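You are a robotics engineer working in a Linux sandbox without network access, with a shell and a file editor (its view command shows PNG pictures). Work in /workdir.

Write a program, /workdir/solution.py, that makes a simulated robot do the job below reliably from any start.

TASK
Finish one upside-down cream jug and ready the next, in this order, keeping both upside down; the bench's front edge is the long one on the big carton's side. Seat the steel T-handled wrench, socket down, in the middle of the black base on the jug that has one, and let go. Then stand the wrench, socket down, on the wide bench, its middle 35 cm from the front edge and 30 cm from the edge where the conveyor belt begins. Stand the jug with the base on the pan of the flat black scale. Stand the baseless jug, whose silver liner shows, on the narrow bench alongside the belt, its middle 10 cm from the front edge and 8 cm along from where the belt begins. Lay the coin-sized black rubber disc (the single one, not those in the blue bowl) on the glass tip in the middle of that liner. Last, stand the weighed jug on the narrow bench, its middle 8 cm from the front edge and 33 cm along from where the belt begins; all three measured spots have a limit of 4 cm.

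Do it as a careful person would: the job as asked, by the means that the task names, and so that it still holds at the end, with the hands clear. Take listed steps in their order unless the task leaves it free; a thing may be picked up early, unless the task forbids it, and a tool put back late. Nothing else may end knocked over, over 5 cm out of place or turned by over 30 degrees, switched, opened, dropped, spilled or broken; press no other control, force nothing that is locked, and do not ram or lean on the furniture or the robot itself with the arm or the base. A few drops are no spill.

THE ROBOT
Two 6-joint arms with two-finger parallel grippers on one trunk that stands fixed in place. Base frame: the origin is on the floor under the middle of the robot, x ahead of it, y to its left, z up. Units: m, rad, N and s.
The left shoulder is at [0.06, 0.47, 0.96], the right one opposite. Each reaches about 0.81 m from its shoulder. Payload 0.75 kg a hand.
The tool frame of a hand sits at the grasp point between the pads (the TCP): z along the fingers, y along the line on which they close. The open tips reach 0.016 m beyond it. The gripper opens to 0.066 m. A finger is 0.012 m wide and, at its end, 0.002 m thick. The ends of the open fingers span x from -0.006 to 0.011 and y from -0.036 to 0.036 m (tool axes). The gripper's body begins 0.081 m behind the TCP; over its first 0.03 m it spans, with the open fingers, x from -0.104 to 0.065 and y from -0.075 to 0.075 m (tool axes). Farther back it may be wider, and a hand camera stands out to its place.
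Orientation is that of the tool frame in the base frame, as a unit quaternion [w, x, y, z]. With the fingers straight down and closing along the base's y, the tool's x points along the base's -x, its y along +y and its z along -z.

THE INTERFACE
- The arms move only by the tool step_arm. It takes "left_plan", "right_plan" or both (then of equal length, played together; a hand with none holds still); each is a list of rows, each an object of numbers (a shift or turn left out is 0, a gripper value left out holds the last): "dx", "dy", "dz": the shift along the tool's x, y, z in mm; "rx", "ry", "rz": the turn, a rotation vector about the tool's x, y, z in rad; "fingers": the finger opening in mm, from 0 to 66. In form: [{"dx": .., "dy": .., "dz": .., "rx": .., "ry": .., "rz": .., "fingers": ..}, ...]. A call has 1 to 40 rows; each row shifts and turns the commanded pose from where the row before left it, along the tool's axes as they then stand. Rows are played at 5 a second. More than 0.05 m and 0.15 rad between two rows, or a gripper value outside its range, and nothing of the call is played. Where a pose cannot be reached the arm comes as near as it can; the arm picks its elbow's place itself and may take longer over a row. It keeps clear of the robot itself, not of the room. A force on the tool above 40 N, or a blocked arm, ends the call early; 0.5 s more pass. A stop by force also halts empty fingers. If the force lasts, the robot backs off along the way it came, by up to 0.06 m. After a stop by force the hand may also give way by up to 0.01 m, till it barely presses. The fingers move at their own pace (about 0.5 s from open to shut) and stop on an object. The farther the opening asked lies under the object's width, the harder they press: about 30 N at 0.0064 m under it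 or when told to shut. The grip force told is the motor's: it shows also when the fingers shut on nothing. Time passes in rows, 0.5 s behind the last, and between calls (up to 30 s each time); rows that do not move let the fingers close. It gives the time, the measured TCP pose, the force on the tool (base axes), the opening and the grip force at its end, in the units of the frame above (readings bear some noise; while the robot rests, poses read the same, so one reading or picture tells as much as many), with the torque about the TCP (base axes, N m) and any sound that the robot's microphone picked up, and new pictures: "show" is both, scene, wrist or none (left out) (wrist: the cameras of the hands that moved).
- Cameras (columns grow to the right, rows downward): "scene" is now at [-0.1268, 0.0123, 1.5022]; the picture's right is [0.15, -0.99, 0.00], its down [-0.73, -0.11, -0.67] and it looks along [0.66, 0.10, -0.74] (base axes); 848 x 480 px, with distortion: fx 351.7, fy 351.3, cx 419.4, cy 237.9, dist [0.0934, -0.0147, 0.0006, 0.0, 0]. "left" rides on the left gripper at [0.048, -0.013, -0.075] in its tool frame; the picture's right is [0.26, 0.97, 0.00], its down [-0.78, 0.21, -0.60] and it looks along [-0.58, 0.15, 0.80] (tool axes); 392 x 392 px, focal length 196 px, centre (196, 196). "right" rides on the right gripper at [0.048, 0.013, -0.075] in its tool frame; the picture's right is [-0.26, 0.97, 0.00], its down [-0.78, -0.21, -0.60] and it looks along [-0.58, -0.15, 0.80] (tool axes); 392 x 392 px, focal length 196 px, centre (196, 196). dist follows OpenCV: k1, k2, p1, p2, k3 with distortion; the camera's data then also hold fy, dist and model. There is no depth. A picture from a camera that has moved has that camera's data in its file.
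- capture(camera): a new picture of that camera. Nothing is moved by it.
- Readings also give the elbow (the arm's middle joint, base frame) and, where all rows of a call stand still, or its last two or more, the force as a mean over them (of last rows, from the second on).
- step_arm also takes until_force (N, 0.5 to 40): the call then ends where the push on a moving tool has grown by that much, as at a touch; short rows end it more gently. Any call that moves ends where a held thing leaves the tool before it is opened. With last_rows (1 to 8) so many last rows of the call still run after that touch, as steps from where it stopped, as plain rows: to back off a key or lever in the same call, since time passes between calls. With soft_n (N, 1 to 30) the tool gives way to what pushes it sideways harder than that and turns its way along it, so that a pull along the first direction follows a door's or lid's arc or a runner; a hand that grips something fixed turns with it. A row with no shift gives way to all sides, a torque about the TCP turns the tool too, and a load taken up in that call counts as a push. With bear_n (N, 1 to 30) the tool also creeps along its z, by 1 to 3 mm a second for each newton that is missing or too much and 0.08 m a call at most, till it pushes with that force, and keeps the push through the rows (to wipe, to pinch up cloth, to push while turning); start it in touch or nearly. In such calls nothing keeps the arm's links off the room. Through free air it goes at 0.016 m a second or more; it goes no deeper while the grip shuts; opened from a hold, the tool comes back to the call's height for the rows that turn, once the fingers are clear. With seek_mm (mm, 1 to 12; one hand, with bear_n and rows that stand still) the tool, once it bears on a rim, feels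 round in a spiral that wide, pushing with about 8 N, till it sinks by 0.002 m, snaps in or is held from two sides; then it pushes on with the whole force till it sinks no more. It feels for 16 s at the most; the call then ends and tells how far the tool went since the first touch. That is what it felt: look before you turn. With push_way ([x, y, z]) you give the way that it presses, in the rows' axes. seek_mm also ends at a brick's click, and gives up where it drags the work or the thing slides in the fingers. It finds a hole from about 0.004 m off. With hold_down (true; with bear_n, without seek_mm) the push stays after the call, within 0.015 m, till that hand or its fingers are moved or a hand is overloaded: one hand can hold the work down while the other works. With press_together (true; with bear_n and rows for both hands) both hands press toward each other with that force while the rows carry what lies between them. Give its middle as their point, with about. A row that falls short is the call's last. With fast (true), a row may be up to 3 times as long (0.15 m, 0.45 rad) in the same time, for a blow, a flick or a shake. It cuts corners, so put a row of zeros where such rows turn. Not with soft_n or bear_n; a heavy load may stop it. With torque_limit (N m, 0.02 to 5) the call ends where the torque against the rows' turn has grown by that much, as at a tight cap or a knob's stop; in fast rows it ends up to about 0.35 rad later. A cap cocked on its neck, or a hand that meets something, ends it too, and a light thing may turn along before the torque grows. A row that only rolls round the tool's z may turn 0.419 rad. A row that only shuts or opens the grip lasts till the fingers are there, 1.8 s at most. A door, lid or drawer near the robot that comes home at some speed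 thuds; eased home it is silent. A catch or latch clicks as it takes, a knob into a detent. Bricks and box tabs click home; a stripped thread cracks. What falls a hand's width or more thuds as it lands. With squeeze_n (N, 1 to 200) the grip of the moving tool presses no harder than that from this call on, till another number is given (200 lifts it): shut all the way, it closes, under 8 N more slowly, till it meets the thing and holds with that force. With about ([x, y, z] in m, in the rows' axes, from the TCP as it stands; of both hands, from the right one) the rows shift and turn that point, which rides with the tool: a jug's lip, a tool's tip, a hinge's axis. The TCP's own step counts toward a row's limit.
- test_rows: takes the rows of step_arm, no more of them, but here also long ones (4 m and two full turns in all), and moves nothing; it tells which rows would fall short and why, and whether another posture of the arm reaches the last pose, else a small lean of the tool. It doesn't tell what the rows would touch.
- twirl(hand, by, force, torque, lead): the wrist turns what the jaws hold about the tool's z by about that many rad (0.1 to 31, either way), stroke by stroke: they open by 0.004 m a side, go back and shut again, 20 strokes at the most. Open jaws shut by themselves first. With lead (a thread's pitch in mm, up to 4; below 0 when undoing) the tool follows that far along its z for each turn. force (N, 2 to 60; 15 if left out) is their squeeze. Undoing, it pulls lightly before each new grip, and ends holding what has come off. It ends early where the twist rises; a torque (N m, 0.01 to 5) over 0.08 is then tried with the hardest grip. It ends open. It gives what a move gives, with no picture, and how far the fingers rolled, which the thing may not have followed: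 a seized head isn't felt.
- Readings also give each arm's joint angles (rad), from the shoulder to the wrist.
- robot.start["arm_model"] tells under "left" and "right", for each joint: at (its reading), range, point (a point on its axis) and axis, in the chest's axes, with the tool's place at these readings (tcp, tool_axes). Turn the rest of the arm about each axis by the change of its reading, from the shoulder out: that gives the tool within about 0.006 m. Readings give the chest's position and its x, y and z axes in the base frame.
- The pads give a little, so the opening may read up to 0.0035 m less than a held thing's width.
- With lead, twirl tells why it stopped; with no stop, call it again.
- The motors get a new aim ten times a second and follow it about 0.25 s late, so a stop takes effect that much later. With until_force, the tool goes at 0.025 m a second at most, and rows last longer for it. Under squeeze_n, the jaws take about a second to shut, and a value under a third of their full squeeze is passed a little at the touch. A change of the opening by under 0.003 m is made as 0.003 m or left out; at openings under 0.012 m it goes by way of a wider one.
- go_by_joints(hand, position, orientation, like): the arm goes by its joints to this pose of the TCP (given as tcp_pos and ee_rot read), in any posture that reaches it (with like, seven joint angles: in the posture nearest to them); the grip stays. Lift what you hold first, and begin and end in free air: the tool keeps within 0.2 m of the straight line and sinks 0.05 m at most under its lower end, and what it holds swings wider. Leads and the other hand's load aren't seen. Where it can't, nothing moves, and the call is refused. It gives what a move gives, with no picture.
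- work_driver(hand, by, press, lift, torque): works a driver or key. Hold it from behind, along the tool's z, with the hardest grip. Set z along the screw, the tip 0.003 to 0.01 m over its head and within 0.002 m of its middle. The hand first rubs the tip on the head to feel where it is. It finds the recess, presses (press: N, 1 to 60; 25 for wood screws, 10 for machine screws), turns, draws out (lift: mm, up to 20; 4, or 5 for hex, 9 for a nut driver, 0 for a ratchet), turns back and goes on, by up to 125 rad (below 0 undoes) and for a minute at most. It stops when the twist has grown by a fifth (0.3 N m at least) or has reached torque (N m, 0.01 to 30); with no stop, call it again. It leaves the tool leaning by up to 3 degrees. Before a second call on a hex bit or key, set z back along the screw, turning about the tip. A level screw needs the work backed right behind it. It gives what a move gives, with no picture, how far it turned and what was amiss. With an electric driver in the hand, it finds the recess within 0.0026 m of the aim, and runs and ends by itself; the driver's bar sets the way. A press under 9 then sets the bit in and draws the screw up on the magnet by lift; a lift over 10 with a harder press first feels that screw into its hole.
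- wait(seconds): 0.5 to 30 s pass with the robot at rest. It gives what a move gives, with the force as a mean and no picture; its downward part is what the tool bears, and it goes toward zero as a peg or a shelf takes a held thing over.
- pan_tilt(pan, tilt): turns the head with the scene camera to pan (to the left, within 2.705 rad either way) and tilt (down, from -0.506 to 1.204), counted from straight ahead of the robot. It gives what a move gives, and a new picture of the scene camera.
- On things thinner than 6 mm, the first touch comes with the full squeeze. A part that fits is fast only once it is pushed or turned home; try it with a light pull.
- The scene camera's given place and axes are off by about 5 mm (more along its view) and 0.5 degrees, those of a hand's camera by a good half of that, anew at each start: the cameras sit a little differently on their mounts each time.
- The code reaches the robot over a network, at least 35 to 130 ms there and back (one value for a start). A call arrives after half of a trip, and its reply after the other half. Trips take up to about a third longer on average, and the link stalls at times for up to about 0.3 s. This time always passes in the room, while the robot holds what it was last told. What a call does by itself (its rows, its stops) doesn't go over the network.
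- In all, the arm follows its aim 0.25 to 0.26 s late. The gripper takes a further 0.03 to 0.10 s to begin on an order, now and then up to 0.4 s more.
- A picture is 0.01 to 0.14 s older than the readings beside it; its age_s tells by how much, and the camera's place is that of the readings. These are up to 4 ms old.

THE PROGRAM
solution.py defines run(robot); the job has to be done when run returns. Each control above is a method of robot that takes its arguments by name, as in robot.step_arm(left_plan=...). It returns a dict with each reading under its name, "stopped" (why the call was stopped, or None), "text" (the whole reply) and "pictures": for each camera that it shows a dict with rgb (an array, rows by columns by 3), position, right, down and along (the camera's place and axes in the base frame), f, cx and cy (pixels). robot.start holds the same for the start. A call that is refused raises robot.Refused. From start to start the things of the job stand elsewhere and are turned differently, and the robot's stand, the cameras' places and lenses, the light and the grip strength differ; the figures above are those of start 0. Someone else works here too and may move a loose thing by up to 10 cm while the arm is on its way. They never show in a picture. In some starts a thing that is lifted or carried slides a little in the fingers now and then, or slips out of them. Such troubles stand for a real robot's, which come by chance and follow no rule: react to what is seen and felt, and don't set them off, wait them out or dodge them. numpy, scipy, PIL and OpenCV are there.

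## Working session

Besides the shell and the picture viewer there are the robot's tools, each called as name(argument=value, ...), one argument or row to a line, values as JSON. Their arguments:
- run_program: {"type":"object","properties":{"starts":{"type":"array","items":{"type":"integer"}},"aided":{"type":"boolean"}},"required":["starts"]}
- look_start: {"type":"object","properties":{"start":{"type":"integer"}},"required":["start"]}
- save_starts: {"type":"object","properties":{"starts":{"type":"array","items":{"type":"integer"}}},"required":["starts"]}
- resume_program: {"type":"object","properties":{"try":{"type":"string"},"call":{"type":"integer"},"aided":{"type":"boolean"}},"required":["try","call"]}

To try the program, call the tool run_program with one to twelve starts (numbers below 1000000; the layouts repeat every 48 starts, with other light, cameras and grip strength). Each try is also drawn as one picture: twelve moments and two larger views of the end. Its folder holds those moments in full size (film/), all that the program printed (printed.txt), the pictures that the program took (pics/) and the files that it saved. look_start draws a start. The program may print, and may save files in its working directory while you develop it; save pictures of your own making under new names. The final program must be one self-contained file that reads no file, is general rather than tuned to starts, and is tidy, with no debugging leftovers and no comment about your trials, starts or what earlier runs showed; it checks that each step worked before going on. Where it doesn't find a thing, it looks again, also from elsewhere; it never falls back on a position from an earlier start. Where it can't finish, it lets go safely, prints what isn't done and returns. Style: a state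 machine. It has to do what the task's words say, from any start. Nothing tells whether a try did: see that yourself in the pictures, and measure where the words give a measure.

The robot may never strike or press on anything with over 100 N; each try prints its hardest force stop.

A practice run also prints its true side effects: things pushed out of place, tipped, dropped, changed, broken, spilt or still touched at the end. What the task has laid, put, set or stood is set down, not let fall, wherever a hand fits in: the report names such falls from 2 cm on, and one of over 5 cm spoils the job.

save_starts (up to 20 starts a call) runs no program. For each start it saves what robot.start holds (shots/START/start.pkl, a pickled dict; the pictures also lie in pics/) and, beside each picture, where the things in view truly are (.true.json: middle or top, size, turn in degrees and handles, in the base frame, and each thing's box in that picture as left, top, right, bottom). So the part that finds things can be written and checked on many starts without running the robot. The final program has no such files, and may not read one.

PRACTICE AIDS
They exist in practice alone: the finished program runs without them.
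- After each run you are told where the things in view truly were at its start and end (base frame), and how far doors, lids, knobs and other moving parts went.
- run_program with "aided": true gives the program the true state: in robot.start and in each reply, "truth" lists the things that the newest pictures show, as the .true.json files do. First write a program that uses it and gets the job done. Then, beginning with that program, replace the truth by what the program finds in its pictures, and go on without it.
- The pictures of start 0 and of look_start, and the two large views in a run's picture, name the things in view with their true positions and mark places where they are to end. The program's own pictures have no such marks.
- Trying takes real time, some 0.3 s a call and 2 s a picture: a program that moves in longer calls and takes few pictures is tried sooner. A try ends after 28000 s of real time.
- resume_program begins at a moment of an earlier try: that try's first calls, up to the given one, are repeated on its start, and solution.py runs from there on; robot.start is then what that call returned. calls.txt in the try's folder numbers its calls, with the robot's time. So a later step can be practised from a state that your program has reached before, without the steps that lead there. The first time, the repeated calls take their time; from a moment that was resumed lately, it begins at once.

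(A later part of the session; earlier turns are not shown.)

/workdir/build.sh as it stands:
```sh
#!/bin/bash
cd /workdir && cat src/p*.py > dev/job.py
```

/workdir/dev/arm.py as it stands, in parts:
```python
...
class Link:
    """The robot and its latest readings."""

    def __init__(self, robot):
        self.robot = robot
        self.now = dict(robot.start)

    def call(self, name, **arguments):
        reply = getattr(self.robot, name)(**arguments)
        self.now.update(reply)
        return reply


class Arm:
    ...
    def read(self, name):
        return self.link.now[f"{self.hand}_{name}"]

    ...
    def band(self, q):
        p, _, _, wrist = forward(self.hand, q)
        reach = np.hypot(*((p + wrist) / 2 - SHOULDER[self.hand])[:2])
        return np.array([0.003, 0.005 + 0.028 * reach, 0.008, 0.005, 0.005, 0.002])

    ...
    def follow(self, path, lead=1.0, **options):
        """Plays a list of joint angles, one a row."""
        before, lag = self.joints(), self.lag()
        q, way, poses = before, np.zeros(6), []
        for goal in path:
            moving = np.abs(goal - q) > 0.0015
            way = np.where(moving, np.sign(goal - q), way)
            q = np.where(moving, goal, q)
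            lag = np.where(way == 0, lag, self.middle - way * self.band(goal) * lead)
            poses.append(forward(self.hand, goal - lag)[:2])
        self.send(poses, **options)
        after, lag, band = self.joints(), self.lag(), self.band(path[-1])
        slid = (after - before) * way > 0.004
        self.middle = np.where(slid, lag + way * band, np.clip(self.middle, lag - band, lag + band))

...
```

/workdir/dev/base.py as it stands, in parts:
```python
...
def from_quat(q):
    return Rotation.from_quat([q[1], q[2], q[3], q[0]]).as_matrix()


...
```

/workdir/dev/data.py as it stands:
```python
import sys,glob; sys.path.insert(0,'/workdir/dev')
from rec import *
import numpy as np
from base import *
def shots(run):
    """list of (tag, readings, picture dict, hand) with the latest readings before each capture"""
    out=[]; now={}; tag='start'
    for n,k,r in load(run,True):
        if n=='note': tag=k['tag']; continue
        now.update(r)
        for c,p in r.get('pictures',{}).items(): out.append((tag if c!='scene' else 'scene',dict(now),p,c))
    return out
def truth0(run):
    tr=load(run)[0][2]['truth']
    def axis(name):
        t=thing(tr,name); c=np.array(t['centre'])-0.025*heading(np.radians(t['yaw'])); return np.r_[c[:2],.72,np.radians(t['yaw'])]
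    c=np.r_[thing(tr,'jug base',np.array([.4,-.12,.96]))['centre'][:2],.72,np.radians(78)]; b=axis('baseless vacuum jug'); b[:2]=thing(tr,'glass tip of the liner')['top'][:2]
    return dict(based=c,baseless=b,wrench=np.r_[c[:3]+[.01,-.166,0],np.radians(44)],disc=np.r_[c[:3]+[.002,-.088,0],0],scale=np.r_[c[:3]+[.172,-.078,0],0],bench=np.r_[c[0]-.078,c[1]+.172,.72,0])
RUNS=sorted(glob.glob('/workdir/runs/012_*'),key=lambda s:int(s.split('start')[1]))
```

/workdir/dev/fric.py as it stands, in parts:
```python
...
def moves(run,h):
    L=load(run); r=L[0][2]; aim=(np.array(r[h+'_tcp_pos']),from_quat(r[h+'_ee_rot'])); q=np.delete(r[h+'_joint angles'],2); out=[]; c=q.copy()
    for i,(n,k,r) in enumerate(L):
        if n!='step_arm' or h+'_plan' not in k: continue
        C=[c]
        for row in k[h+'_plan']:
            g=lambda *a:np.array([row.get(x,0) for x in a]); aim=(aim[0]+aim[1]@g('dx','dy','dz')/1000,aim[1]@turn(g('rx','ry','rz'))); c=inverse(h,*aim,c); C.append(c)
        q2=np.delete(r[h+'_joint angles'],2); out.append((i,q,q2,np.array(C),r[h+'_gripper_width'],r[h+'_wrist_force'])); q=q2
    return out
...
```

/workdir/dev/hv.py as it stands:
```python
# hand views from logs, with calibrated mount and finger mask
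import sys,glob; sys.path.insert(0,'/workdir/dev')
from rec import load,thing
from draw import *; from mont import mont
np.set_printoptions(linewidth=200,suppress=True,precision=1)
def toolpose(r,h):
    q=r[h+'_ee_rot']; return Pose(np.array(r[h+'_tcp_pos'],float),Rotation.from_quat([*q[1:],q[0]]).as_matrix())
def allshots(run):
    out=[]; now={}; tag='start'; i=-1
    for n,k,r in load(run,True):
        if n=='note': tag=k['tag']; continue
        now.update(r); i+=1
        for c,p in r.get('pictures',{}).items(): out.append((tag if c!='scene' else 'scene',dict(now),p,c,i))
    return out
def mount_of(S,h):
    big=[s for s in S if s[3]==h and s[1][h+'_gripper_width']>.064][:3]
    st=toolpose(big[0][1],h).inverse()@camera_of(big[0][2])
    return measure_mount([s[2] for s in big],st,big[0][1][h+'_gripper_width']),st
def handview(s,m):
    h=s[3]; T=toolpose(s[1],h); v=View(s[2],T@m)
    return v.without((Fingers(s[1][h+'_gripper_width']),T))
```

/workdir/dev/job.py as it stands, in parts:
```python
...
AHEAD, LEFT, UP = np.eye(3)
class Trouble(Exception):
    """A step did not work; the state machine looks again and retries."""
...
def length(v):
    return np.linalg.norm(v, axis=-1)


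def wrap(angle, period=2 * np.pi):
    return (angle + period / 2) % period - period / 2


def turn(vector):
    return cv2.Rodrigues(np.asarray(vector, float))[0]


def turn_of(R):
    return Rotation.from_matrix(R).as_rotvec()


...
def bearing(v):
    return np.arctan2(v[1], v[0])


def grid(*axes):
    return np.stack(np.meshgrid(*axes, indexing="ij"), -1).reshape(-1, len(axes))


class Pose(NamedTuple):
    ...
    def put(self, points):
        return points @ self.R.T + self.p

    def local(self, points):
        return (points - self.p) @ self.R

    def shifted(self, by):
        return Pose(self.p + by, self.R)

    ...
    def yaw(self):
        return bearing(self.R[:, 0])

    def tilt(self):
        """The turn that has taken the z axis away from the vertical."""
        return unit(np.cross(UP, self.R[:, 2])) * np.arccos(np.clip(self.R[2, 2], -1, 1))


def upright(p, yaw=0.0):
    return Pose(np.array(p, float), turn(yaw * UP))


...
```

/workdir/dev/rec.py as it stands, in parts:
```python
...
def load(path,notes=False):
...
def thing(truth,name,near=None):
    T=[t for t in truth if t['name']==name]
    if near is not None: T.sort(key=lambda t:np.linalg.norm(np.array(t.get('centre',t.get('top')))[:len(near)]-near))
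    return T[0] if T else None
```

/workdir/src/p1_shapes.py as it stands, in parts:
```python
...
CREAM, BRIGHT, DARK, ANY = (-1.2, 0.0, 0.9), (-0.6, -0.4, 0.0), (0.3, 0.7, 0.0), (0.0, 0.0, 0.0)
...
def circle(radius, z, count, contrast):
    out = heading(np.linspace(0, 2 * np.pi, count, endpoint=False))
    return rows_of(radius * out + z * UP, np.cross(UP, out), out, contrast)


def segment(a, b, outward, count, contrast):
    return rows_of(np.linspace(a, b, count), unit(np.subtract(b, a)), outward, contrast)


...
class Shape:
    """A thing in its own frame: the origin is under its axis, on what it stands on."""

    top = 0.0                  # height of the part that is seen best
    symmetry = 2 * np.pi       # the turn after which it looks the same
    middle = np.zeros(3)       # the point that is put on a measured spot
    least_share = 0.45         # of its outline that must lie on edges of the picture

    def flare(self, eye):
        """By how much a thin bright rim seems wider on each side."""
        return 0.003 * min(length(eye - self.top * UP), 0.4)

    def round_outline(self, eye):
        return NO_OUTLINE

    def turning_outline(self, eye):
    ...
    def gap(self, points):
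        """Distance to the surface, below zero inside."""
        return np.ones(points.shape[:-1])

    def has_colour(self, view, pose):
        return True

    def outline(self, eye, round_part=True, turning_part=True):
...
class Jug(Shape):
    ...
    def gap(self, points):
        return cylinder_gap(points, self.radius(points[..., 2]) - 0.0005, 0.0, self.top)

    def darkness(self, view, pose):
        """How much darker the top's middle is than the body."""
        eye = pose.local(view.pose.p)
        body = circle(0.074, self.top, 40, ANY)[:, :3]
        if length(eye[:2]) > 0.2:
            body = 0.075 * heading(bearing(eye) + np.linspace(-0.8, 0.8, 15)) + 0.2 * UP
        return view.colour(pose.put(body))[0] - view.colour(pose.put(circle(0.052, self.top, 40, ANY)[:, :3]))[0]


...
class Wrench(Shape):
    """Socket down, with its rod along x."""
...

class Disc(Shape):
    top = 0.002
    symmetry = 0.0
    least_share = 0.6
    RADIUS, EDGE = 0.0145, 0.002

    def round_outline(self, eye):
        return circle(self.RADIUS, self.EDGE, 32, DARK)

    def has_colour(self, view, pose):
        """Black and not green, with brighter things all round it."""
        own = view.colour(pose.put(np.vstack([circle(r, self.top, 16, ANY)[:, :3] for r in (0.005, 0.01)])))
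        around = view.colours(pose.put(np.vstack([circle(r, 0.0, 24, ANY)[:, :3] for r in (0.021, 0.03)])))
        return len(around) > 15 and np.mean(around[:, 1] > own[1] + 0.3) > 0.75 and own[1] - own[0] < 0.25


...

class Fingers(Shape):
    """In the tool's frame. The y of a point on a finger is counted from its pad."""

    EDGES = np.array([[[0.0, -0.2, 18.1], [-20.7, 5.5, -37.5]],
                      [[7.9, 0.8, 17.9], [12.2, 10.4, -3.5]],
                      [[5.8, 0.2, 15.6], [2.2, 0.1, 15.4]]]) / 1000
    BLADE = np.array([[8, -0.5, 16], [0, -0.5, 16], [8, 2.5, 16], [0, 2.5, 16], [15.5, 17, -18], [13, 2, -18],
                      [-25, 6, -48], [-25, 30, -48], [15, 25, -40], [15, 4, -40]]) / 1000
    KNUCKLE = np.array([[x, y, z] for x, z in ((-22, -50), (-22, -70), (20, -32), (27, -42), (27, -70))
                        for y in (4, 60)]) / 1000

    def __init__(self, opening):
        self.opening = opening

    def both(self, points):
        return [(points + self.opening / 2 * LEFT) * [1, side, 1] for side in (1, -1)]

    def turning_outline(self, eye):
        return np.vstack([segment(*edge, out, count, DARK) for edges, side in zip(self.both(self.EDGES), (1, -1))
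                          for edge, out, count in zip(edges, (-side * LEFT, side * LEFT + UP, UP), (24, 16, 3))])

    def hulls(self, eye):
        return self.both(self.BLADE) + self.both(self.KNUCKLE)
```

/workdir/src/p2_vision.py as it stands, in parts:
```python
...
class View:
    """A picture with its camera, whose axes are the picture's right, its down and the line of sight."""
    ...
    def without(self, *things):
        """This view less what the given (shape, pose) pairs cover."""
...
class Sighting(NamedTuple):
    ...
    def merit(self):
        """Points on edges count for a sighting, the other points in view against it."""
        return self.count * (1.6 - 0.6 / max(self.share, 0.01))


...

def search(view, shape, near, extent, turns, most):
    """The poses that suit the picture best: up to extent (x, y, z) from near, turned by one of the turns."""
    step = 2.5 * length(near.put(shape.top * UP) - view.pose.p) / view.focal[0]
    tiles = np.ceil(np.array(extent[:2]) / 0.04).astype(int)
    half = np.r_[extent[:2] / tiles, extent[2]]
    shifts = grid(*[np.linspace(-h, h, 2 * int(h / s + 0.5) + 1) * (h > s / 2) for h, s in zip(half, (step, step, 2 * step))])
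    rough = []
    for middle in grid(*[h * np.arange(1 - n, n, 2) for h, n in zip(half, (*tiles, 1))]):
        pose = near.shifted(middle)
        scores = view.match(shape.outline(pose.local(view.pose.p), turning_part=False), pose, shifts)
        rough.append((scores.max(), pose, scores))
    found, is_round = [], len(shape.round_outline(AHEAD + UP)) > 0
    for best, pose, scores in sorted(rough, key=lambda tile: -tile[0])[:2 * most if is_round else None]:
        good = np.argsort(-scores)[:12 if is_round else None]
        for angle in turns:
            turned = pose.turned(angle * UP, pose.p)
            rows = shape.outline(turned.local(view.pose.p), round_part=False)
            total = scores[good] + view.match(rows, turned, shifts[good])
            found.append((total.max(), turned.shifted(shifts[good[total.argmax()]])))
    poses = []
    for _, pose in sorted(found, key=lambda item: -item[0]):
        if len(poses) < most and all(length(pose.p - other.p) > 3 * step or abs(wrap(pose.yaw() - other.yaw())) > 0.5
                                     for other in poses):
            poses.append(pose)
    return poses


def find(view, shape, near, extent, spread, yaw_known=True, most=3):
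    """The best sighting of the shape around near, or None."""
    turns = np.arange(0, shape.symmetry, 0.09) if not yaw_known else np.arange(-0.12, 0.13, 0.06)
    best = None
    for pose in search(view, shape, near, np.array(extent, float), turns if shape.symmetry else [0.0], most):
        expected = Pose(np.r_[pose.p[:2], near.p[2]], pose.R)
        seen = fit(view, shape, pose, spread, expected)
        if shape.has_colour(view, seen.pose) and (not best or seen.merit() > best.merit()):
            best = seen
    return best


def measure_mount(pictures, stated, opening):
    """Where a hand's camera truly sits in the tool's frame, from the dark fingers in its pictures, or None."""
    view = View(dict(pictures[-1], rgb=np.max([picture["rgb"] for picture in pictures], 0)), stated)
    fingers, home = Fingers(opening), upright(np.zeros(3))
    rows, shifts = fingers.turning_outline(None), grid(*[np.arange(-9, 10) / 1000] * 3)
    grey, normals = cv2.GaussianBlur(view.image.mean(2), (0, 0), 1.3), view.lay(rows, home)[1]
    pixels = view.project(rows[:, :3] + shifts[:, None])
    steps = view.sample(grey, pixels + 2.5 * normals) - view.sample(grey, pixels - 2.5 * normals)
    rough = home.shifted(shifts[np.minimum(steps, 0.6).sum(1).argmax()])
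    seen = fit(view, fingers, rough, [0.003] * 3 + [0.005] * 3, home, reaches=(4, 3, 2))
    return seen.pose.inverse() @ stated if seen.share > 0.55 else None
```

View /workdir/view/a.png

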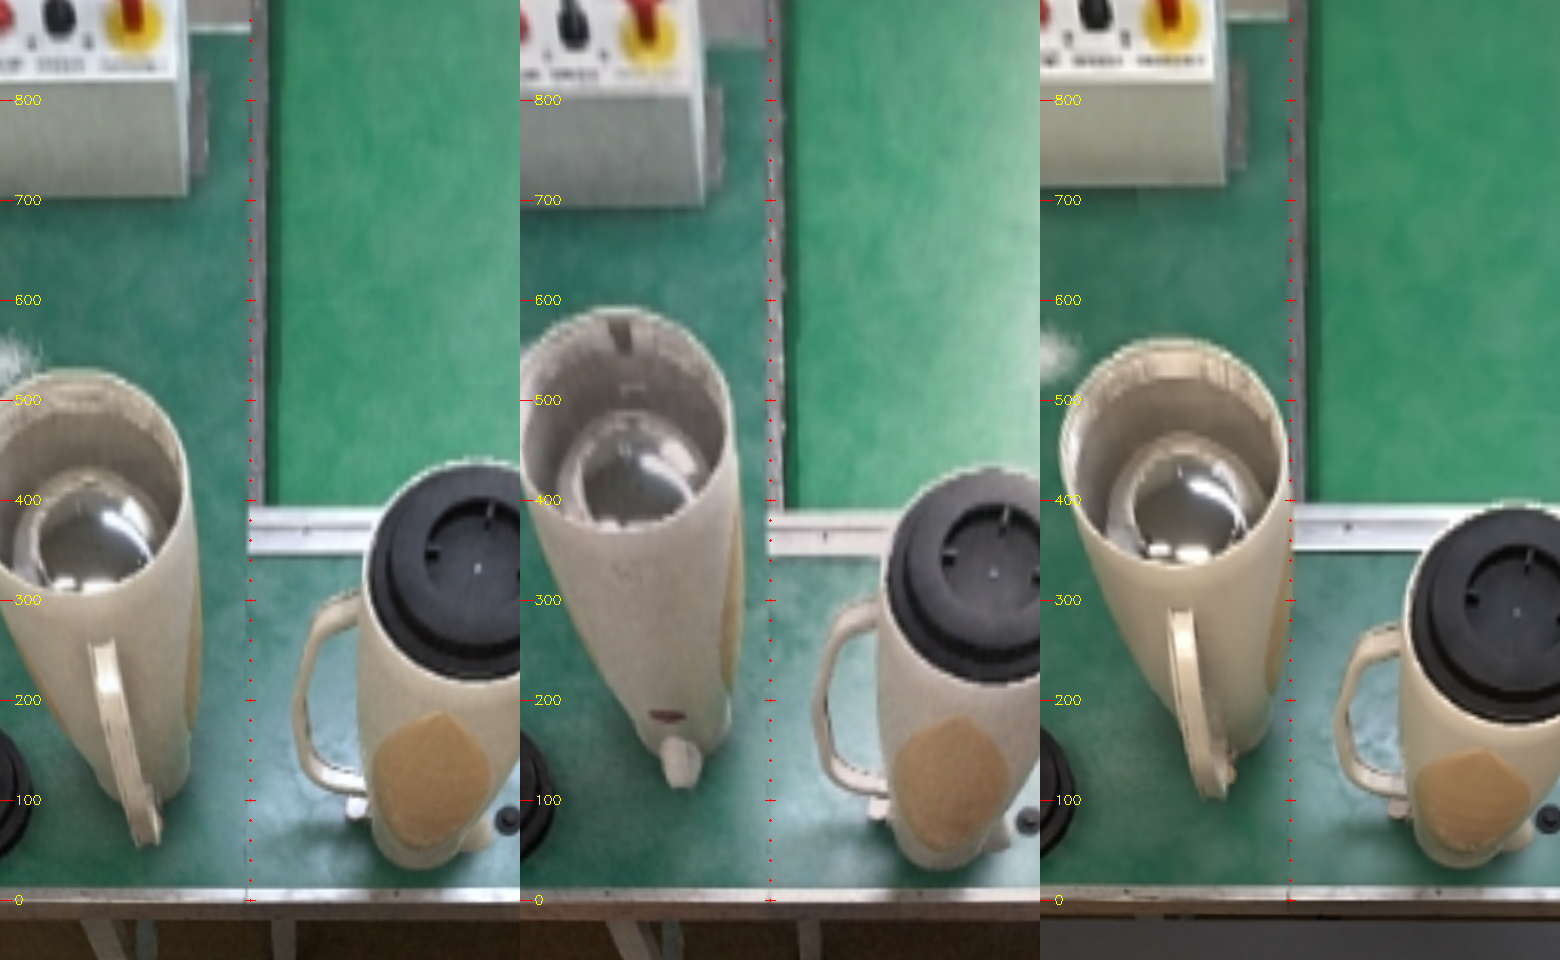

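```bash
cd /workdir && python3 - <<'E'
s=open('src/p1_shapes.py').read()
def rep(a,b):
    global s
    assert a in s,a
    s=s.replace(a,b)
rep('''class Fingers(Shape):''','''class Bench(Shape):
    """The origin is where the front edge meets the line at which the belt begins; x points inward."""

    least_share = 0.4
    WHITE, GREY = (1.0, -0.3, 0.0), (-0.9, 1.0, 0.0)

    def turning_outline(self, eye):
        return np.vstack([segment((0.012, -0.5, 0), (0.012, 0.5, 0), -AHEAD, 50, self.WHITE),
                          segment((0.0, -0.5, 0), (0.0, 0.5, 0), -AHEAD, 25, BRIGHT),
                          segment((0.42, 0.0, 0), (0.9, 0.0, 0), LEFT, 35, self.GREY),
                          segment((0.42, -0.016, 0), (0.9, -0.016, 0), -LEFT, 35, self.GREY),
                          segment((0.346, -0.2, 0), (0.346, -0.01, 0), -AHEAD, 12, BRIGHT),
                          segment((0.391, -0.2, 0), (0.391, -0.025, 0), AHEAD, 12, BRIGHT)])


class Fingers(Shape):''')
rep('''    def has_colour(self, view, pose):
        return True
''','''    def room(self, points):
        """The same, for keeping clear of it."""
        return self.gap(points)

    def has_colour(self, view, pose):
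        return True
''')
rep('''    def darkness(self, view, pose):''','''    def room(self, points):
        return np.minimum(self.gap(points), length(points[..., None, :] - self.HANDLE).min(-1) - 0.015)

    def skin(self):
        rings = [circle(radius, z, 20, ANY)[:, :3] for radius, z in zip(self.RADII, self.HEIGHTS)]
        return np.vstack(rings + [self.HANDLE + 0.008 * AHEAD])

    def darkness(self, view, pose):''')
rep('''

class Disc(Shape):''','''
    def skin(self):
        rod = np.linspace(-1, 1, 11)[:, None] * self.ROD_HALF * AHEAD + self.ROD_HEIGHT * UP
        return np.vstack([rod] + [circle(self.OUTER, z, 12, ANY)[:, :3] for z in (0.0, self.top)])


class Disc(Shape):''')
rep('''    def has_colour(self, view, pose):
        """Black and not green''','''    def skin(self):
        return circle(self.RADIUS, 0.0, 6, ANY)[:, :3]

    def has_colour(self, view, pose):
        """Black and not green''')
open('src/p1_shapes.py','w').write(s)
s=open('src/p2_vision.py').read()
rep('''        if shape.has_colour(view, seen.pose) and (not best or seen.merit() > best.merit()):''','''        if shows(view, shape, seen) and (not best or seen.merit() > best.merit()):''')
rep('''def search(view''','''def shows(view, shape, seen):
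    return seen.share >= shape.least_share and seen.count >= shape.least_count and shape.has_colour(view, seen.pose)


def search(view''')
open('src/p2_vision.py','w').write(s)
s=open('src/p1_shapes.py').read()
rep('''    least_share = 0.45         # of its outline that must lie on edges of the picture
''','''    least_share = 0.45         # of its outline in view that must lie on edges of the picture
    least_count = 35           # of such points
''')
rep("    least_share = 0.6\n","    least_share, least_count = 0.7, 12\n")
open('src/p1_shapes.py','w').write(s)
E
cat > src/p3_arm.py <<'E'


# ---------------------------------------------------------------- the arms

SIDE = {"left": 1, "right": -1}
UPPER_ARM, UPPER_BEND, FOREARM, HAND = 0.30585, 0.196, 0.3, 0.1997
LIMITS = np.array([[-3.054, 3.054], [-1.815, 1.221], [0.035, 3.106], [-3.054, 3.054], [-1.832, 2.199], [-3.054, 3.054]])
WIDE_OPEN = 0.066
HIGH = 1.1                     # of the TCP, for travelling over the things


def rot_y(angle):
    c, s = np.cos(angle), np.sin(angle)
    return np.array([[c, 0, s], [0, 1, 0], [-s, 0, c]])


def rot_z(angle):
    c, s = np.cos(angle), np.sin(angle)
    return np.array([[c, -s, 0], [s, c, 0], [0, 0, 1]])


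class Chain:
    """The kinematics of one arm."""

    def __init__(self, hand):
        self.shoulder = np.array([0.06, 0.47 * SIDE[hand], 0.96])
        self.mirror = np.where([1, 0, 0, 1, 0, 1], -SIDE[hand], 1.0)

    def links(self, q):
        """The elbow, the wrist and the tool's pose."""
        swivel, shoulder, elbow, roll, bend, spin = q * self.mirror
        elbow_at = self.shoulder + UPPER_ARM * (rot_z(swivel) @ rot_y(shoulder + UPPER_BEND))[:, 2]
        forearm = rot_z(swivel) @ rot_y(shoulder + elbow)
        wrist_at = elbow_at + FOREARM * forearm[:, 2]
        R = forearm @ rot_z(roll) @ rot_y(bend) @ rot_z(spin)
        return elbow_at, wrist_at, Pose(wrist_at + HAND * R[:, 2], R)

    def forward(self, q):
        return self.links(q)[2]

    def inverse(self, pose, near=None):
        """Joint angles with the elbow up, or None beyond reach; near picks the wrist's posture."""
        wrist = pose.p - HAND * pose.R[:, 2] - self.shoulder
        d = length(wrist)
        if not 0.12 < d < UPPER_ARM + FOREARM - 0.002:
            return None
        swivel, slope = bearing(wrist), np.arctan2(length(wrist[:2]), wrist[2])
        shoulder = slope - np.arccos((UPPER_ARM ** 2 + d * d - FOREARM ** 2) / (2 * UPPER_ARM * d)) - UPPER_BEND
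        pitch = slope + np.arccos((FOREARM ** 2 + d * d - UPPER_ARM ** 2) / (2 * FOREARM * d))
        M = (rot_z(swivel) @ rot_y(pitch)).T @ pose.R
        roll, bend, spin = bearing(M[:, 2]), np.arccos(np.clip(M[2, 2], -1, 1)), np.arctan2(M[2, 1], -M[2, 0])
        ways = np.array([[swivel, shoulder, pitch - shoulder, roll, bend, spin],
                         [swivel, shoulder, pitch - shoulder, wrap(roll + np.pi), -bend, wrap(spin + np.pi)]]) * self.mirror
        if near is None:
            return min(ways, key=lambda q: abs(q[3]))
        ways[:, 3::2] = near[3::2] + wrap(ways[:, 3::2] - near[3::2])
        return min(ways, key=lambda q: np.abs(q - near).sum())

    def strain(self, pose):
        """How awkward a pose is: near a joint's limit, at full stretch or with a straight wrist."""
        q = self.inverse(pose)
        if margin(q) < 0.06:
            return np.inf
        stretch = length(pose.p - HAND * pose.R[:, 2] - self.shoulder)
        return (4 * max(0.3 - margin(q), 0) + 40 * max(stretch - 0.55, 0) + 200 * max(stretch - 0.59, 0)
                + 4 * max(0.3 - abs(q[4]), 0) * (0.3 + abs(q[3])) + 0.3 * q[3] ** 2 + 0.05 * q[5] ** 2)


def margin(q):
    return -1.0 if q is None else min((q - LIMITS[:, 0]).min(), (LIMITS[:, 1] - q).min())


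def eased(duration):
    t = np.linspace(0, 1, int(duration * 7.5) + 3)[1:]
    return t * t * (3 - 2 * t)


class Link:
    """The robot and its latest readings."""

    def __init__(self, robot):
        self.robot = robot
        self.now = dict(robot.start)

    def call(self, name, **arguments):
        try:
            reply = getattr(self.robot, name)(**arguments)
        except self.robot.Refused as refusal:
            raise Trouble(f"{name} was refused: {refusal}") from refusal
        self.now.update(reply)
        return reply


class Arm(Chain):
    """Moves one arm so that the tool, not only its command, follows a path.

    Each joint trails its command by a dead band of friction. The band's middle is learnt from the
    readings, and the command leads the joint by half the band. The tool's true axes differ from the
    read ones by a skew, which is learnt from how upright things look to the hand's camera."""

    BODY = np.vstack([grid([-0.028, 0.028], np.linspace(-0.075, 0.075, 7), [-0.081, -0.112]),
                      grid([-0.104, -0.065], [-0.022, 0.022], [-0.095, -0.125]),
                      grid([0.062], [-0.026, 0.026], [-0.065, -0.095]),
                      grid([-0.03, 0.03], [-0.025, 0.025], [-0.15, -0.2])])

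    def __init__(self, link, hand):
        super().__init__(hand)
        self.link, self.hand = link, hand
        self.aim = self.read_pose()
        self.sag = np.zeros(6)
        self.skew = np.eye(3)
        self.mount = None
        self.load = None           # the held thing's shape, and its pose in the tool's frame

    def read(self, name):
        return self.link.now[f"{self.hand}_{name}"]

    def read_pose(self):
        w, x, y, z = self.read("ee_rot")
        return Pose(np.array(self.read("tcp_pos"), float), Rotation.from_quat([x, y, z, w]).as_matrix())

    def joints(self):
        return np.delete(np.array(self.read("joint angles"), float), 2)

    def width(self):
        return self.read("gripper_width")

    def tool(self, q=None):
        pose = self.read_pose() if q is None else self.forward(q)
        return Pose(pose.p, pose.R @ self.skew)

    def solve(self, tool, near=None):
        return self.inverse(Pose(tool.p, tool.R @ self.skew.T), near)

    def level(self, thing):
        """Corrects the skew by a thing that is known to be upright, and gives that thing's corrected pose."""
        tool = self.tool()
        skew = turn_of(self.read_pose().R.T @ turn(-thing.tilt()) @ tool.R)
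        self.skew = turn(skew * min(1.0, 0.12 / max(length(skew), 1e-6)))
        return self.tool() @ tool.inverse() @ thing

    def body(self, q):
        """Points on the hand and the forearm."""
        elbow, wrist, _ = self.links(q)
        forearm = np.linspace(elbow, wrist, 7) - 0.035 * UP
        return np.vstack([self.tool(q).put(self.BODY), forearm])

    def friction(self, q):
        """Middle and half width of each joint's dead band."""
        _, wrist, tool = self.links(q)
        reach = length(((tool.p + wrist) / 2 - self.shoulder)[:2])
        middle = self.sag + np.array([0, -0.0067 + 0.0295 * reach, 0, 0, 0, 0])
        return middle, np.array([0.002, 0.002 + 0.039 * reach, 0.0055, 0.0025, 0.004, 0.003])

    def lag(self):
        q = self.joints()
        commanded = self.inverse(self.aim, q)
        return self.friction(q)[0] if commanded is None else np.clip(q - commanded, -0.08, 0.08)

    def send(self, poses, fingers=None, rest=0, **options):
        rows = []
        for pose in poses:
            step = self.aim.inverse() @ pose
            spin = turn_of(step.R)
            parts = int(max(length(step.p) / 0.045, length(spin) / 0.14)) + 1
            for k in range(parts):
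                shift = turn(spin * k / parts).T @ step.p * 1000 / parts
                rows.append(dict(zip(("dx", "dy", "dz", "rx", "ry", "rz"), np.r_[shift, spin / parts].tolist())))
            self.aim = pose
        rows += [{"dx": 0.0} for _ in range(rest)]
        if fingers is not None:
            rows[0]["fingers"] = float(fingers * 1000)
        for first in range(0, len(rows), 40):
            reply = self.link.call("step_arm", **{self.hand + "_plan": rows[first:first + 40]}, **options)
            if reply["stopped"]:
                self.aim = self.read_pose()
                raise Trouble(f"the {self.hand} arm was stopped: {reply['stopped']}")
        return reply

    def follow(self, path, **options):
        """Plays a list of joint angles, one a row."""
        before, lag = self.joints(), self.lag()
        q, way, poses = before, np.zeros(6), []
        for goal in path:
            moving = np.abs(goal - q) > 0.0015
            way, q = np.where(moving, np.sign(goal - q), way), np.where(moving, goal, q)
            middle, half = self.friction(goal)
            lag = np.where(way == 0, lag, middle - way * half)
            poses.append(self.forward(goal - lag))
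        reply = self.send(poses, **options)
        if length(self.read_pose().p - self.aim.p) > 0.045:
            self.aim = self.read_pose()
            raise Trouble(f"the {self.hand} arm fell short")
        lag, (middle, half) = self.lag(), self.friction(path[-1])
        slid = (self.joints() - before) * way > 0.004
        self.sag += 0.7 * (np.where(slid, lag + way * half, np.clip(middle, lag - half, lag + half)) - middle)
        return reply

    def straight(self, q, tools, speed):
        """Joint angles from q along straight lines through the tool poses, or None."""
        poses = [self.tool(q), *tools]
        legs = [(a, b.p - a.p, turn_of(a.R.T @ b.R)) for a, b in zip(poses, poses[1:])]
        ends = np.cumsum([max(length(shift), length(spin) / 5, 1e-4) / speed for _, shift, spin in legs])
        path = []
        for s in np.interp(eased(ends[-1]) * ends[-1], np.r_[0, ends], np.arange(len(legs) + 1)):
            k = min(int(s), len(legs) - 1)
            start, shift, spin = legs[k]
            before, q = q, self.solve(Pose(start.p + shift * (s - k), start.R @ turn(spin * (s - k))), q)
            if margin(q) < 0.01 or np.abs(q - before).max() > 0.5:
                return None
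            path.append(q)
        return path

    def swung(self, q, goal, speed):
        """Joint angles from q to the goal's, each joint going evenly."""
        duration = np.max(np.abs(goal - q) * [0.5, 0.5, 0.4, 0.2, 0.25, 0.2]) / speed
        return [q + (goal - q) * s for s in eased(duration)]

    def move(self, *tools, speed=0.12, **options):
        path = self.straight(self.joints(), tools, speed)
        if path is None:
            raise Trouble(f"the {self.hand} arm cannot reach {np.round(tools[-1].p, 2)}")
        return self.follow(path, **options)

    def settle(self, tool, within):
        for _ in range(4):
            miss = self.tool().inverse() @ tool
            if length(miss.p) < within and length(turn_of(miss.R)) < 10 * within:
                break
            self.move(tool, speed=0.04)

    def touch_down(self, press, most):
        """Sinks in small steps till the tool stays behind its command by press more than it did in the air."""
        start, least = self.aim.p[2], np.inf
        while start - self.aim.p[2] < most + press:
            behind = self.read_pose().p[2] - self.aim.p[2]
            least = min(least, behind)
            if behind - least > press:
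                return True
            self.send([self.aim.shifted(-0.003 * UP)])
        return False

    def grip(self, opening, force=200):
        self.send([], fingers=opening, rest=6, squeeze_n=force)
        return self.width()

    def picture(self):
        return self.send([], rest=1, show="wrist")["pictures"].get(self.hand) or \
            self.link.call("capture", camera=self.hand)["pictures"][self.hand]

    def look(self):
        picture, tool = self.picture(), self.tool()
        return View(picture, tool @ self.mount).without((Fingers(self.width()), tool))
E
./build.sh; cat > dev/t_bench.py <<'E'
from hv import *; import time,pickle
from data import shots,truth0,RUNS
for r in RUNS:
    v=View([s for s in shots(r) if s[0]=='scene'][1][2]); T=truth0(r); t=time.time()
    s=find(v,Bench(),upright([.33,.05,.72]),(.16,.24,0),[.02,.02,.0005,.002,.002,.05]); t=time.time()-t
    w=find(v,Wrench(),upright(T['wrench'][:3],T['wrench'][3]),(.03,.03,0),[.02,.02,.002,.005,.005,.2])
    print(r[-7:],(s.pose.p-T['bench'][:3])*1000,np.degrees(s.pose.yaw()).round(2),round(s.share,2),round(t,1),'wrench in bench',s.pose.local(w.pose.p)*1000-[88,-338,0])
E
python3 dev/t_bench.py; python3 - <<'E'
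import sys; sys.path.insert(0,'/workdir/dev')
from rec import *; import glob
L=load(glob.glob('/workdir/runs/013*')[0])
for n,k,r in L:
    if n=='step_arm' and k.get('show'): print(k['show'],list(r['pictures'])); break
print(sorted(set(str(r.get('stopped')) for f in glob.glob('/workdir/runs/0[01][789013]*') for n,k,r in load(f))))
E
```

```text
_start0 [  5.4 -12.    0.1] -0.19 0.67 0.5 wrench in bench [ 0.2 -0.7 -0. ]
_start1 [11.2 -4.1  0.1] -0.61 0.59 0.5 wrench in bench [-0.7 -0.1 -0.3]
_start2 [-1.9 13.9 -0. ] -0.02 0.74 0.4 wrench in bench [-0.  -1.5 -0.3]
_start3 [ 2.2 -1.9  0.1] 0.66 0.71 0.6 wrench in bench [-0.7 -1.3 -0.1]
_start5 [22.3  5.4  0.1] -0.29 0.73 0.4 wrench in bench [-1.2 -1.8 -0.3]
_start6 [  0.  -10.6  -0. ] 0.03 0.66 0.4 wrench in bench [-1.2  2.  -0.1]
_start7 [-4.5 -0.7 -0.1] 0.03 0.63 0.6 wrench in bench [-1.4  0.1  0.1]
_start8 [-5.1  4.8 -0.1] -0.01 0.58 0.6 wrench in bench [-1.5  0.4 -0.3]
_start9 [ 5.  10.3 -0.1] -0.16 0.8 0.6 wrench in bench [-0.7 -1.8 -0.5]
start10 [-1.6 -2.5 -0.1] 0.31 0.62 0.6 wrench in bench [-1.6  3.8 -0.4]
start11 [ 13.6 -17.2   0.1] 0.55 0.61 0.6 wrench in bench [-0.7  2.2 -0.4]
start12 [6.3 4.3 0.1] -0.7 0.79 0.8 wrench in bench [ 0.4 -5.3  0. ]Traceback (most recent call last):
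  File "<stdin>", line 6, in <module>
  File "<stdin>", line 6, in <genexpr>
  File "/workdir/dev/rec.py", line 31, in load
    with open(path,'rb') as f:
         ~~~~^^^^^^^^^^^
FileNotFoundError: [Errno 2] No such file or directory: '/workdir/runs/003_start1/log.pkl'
```

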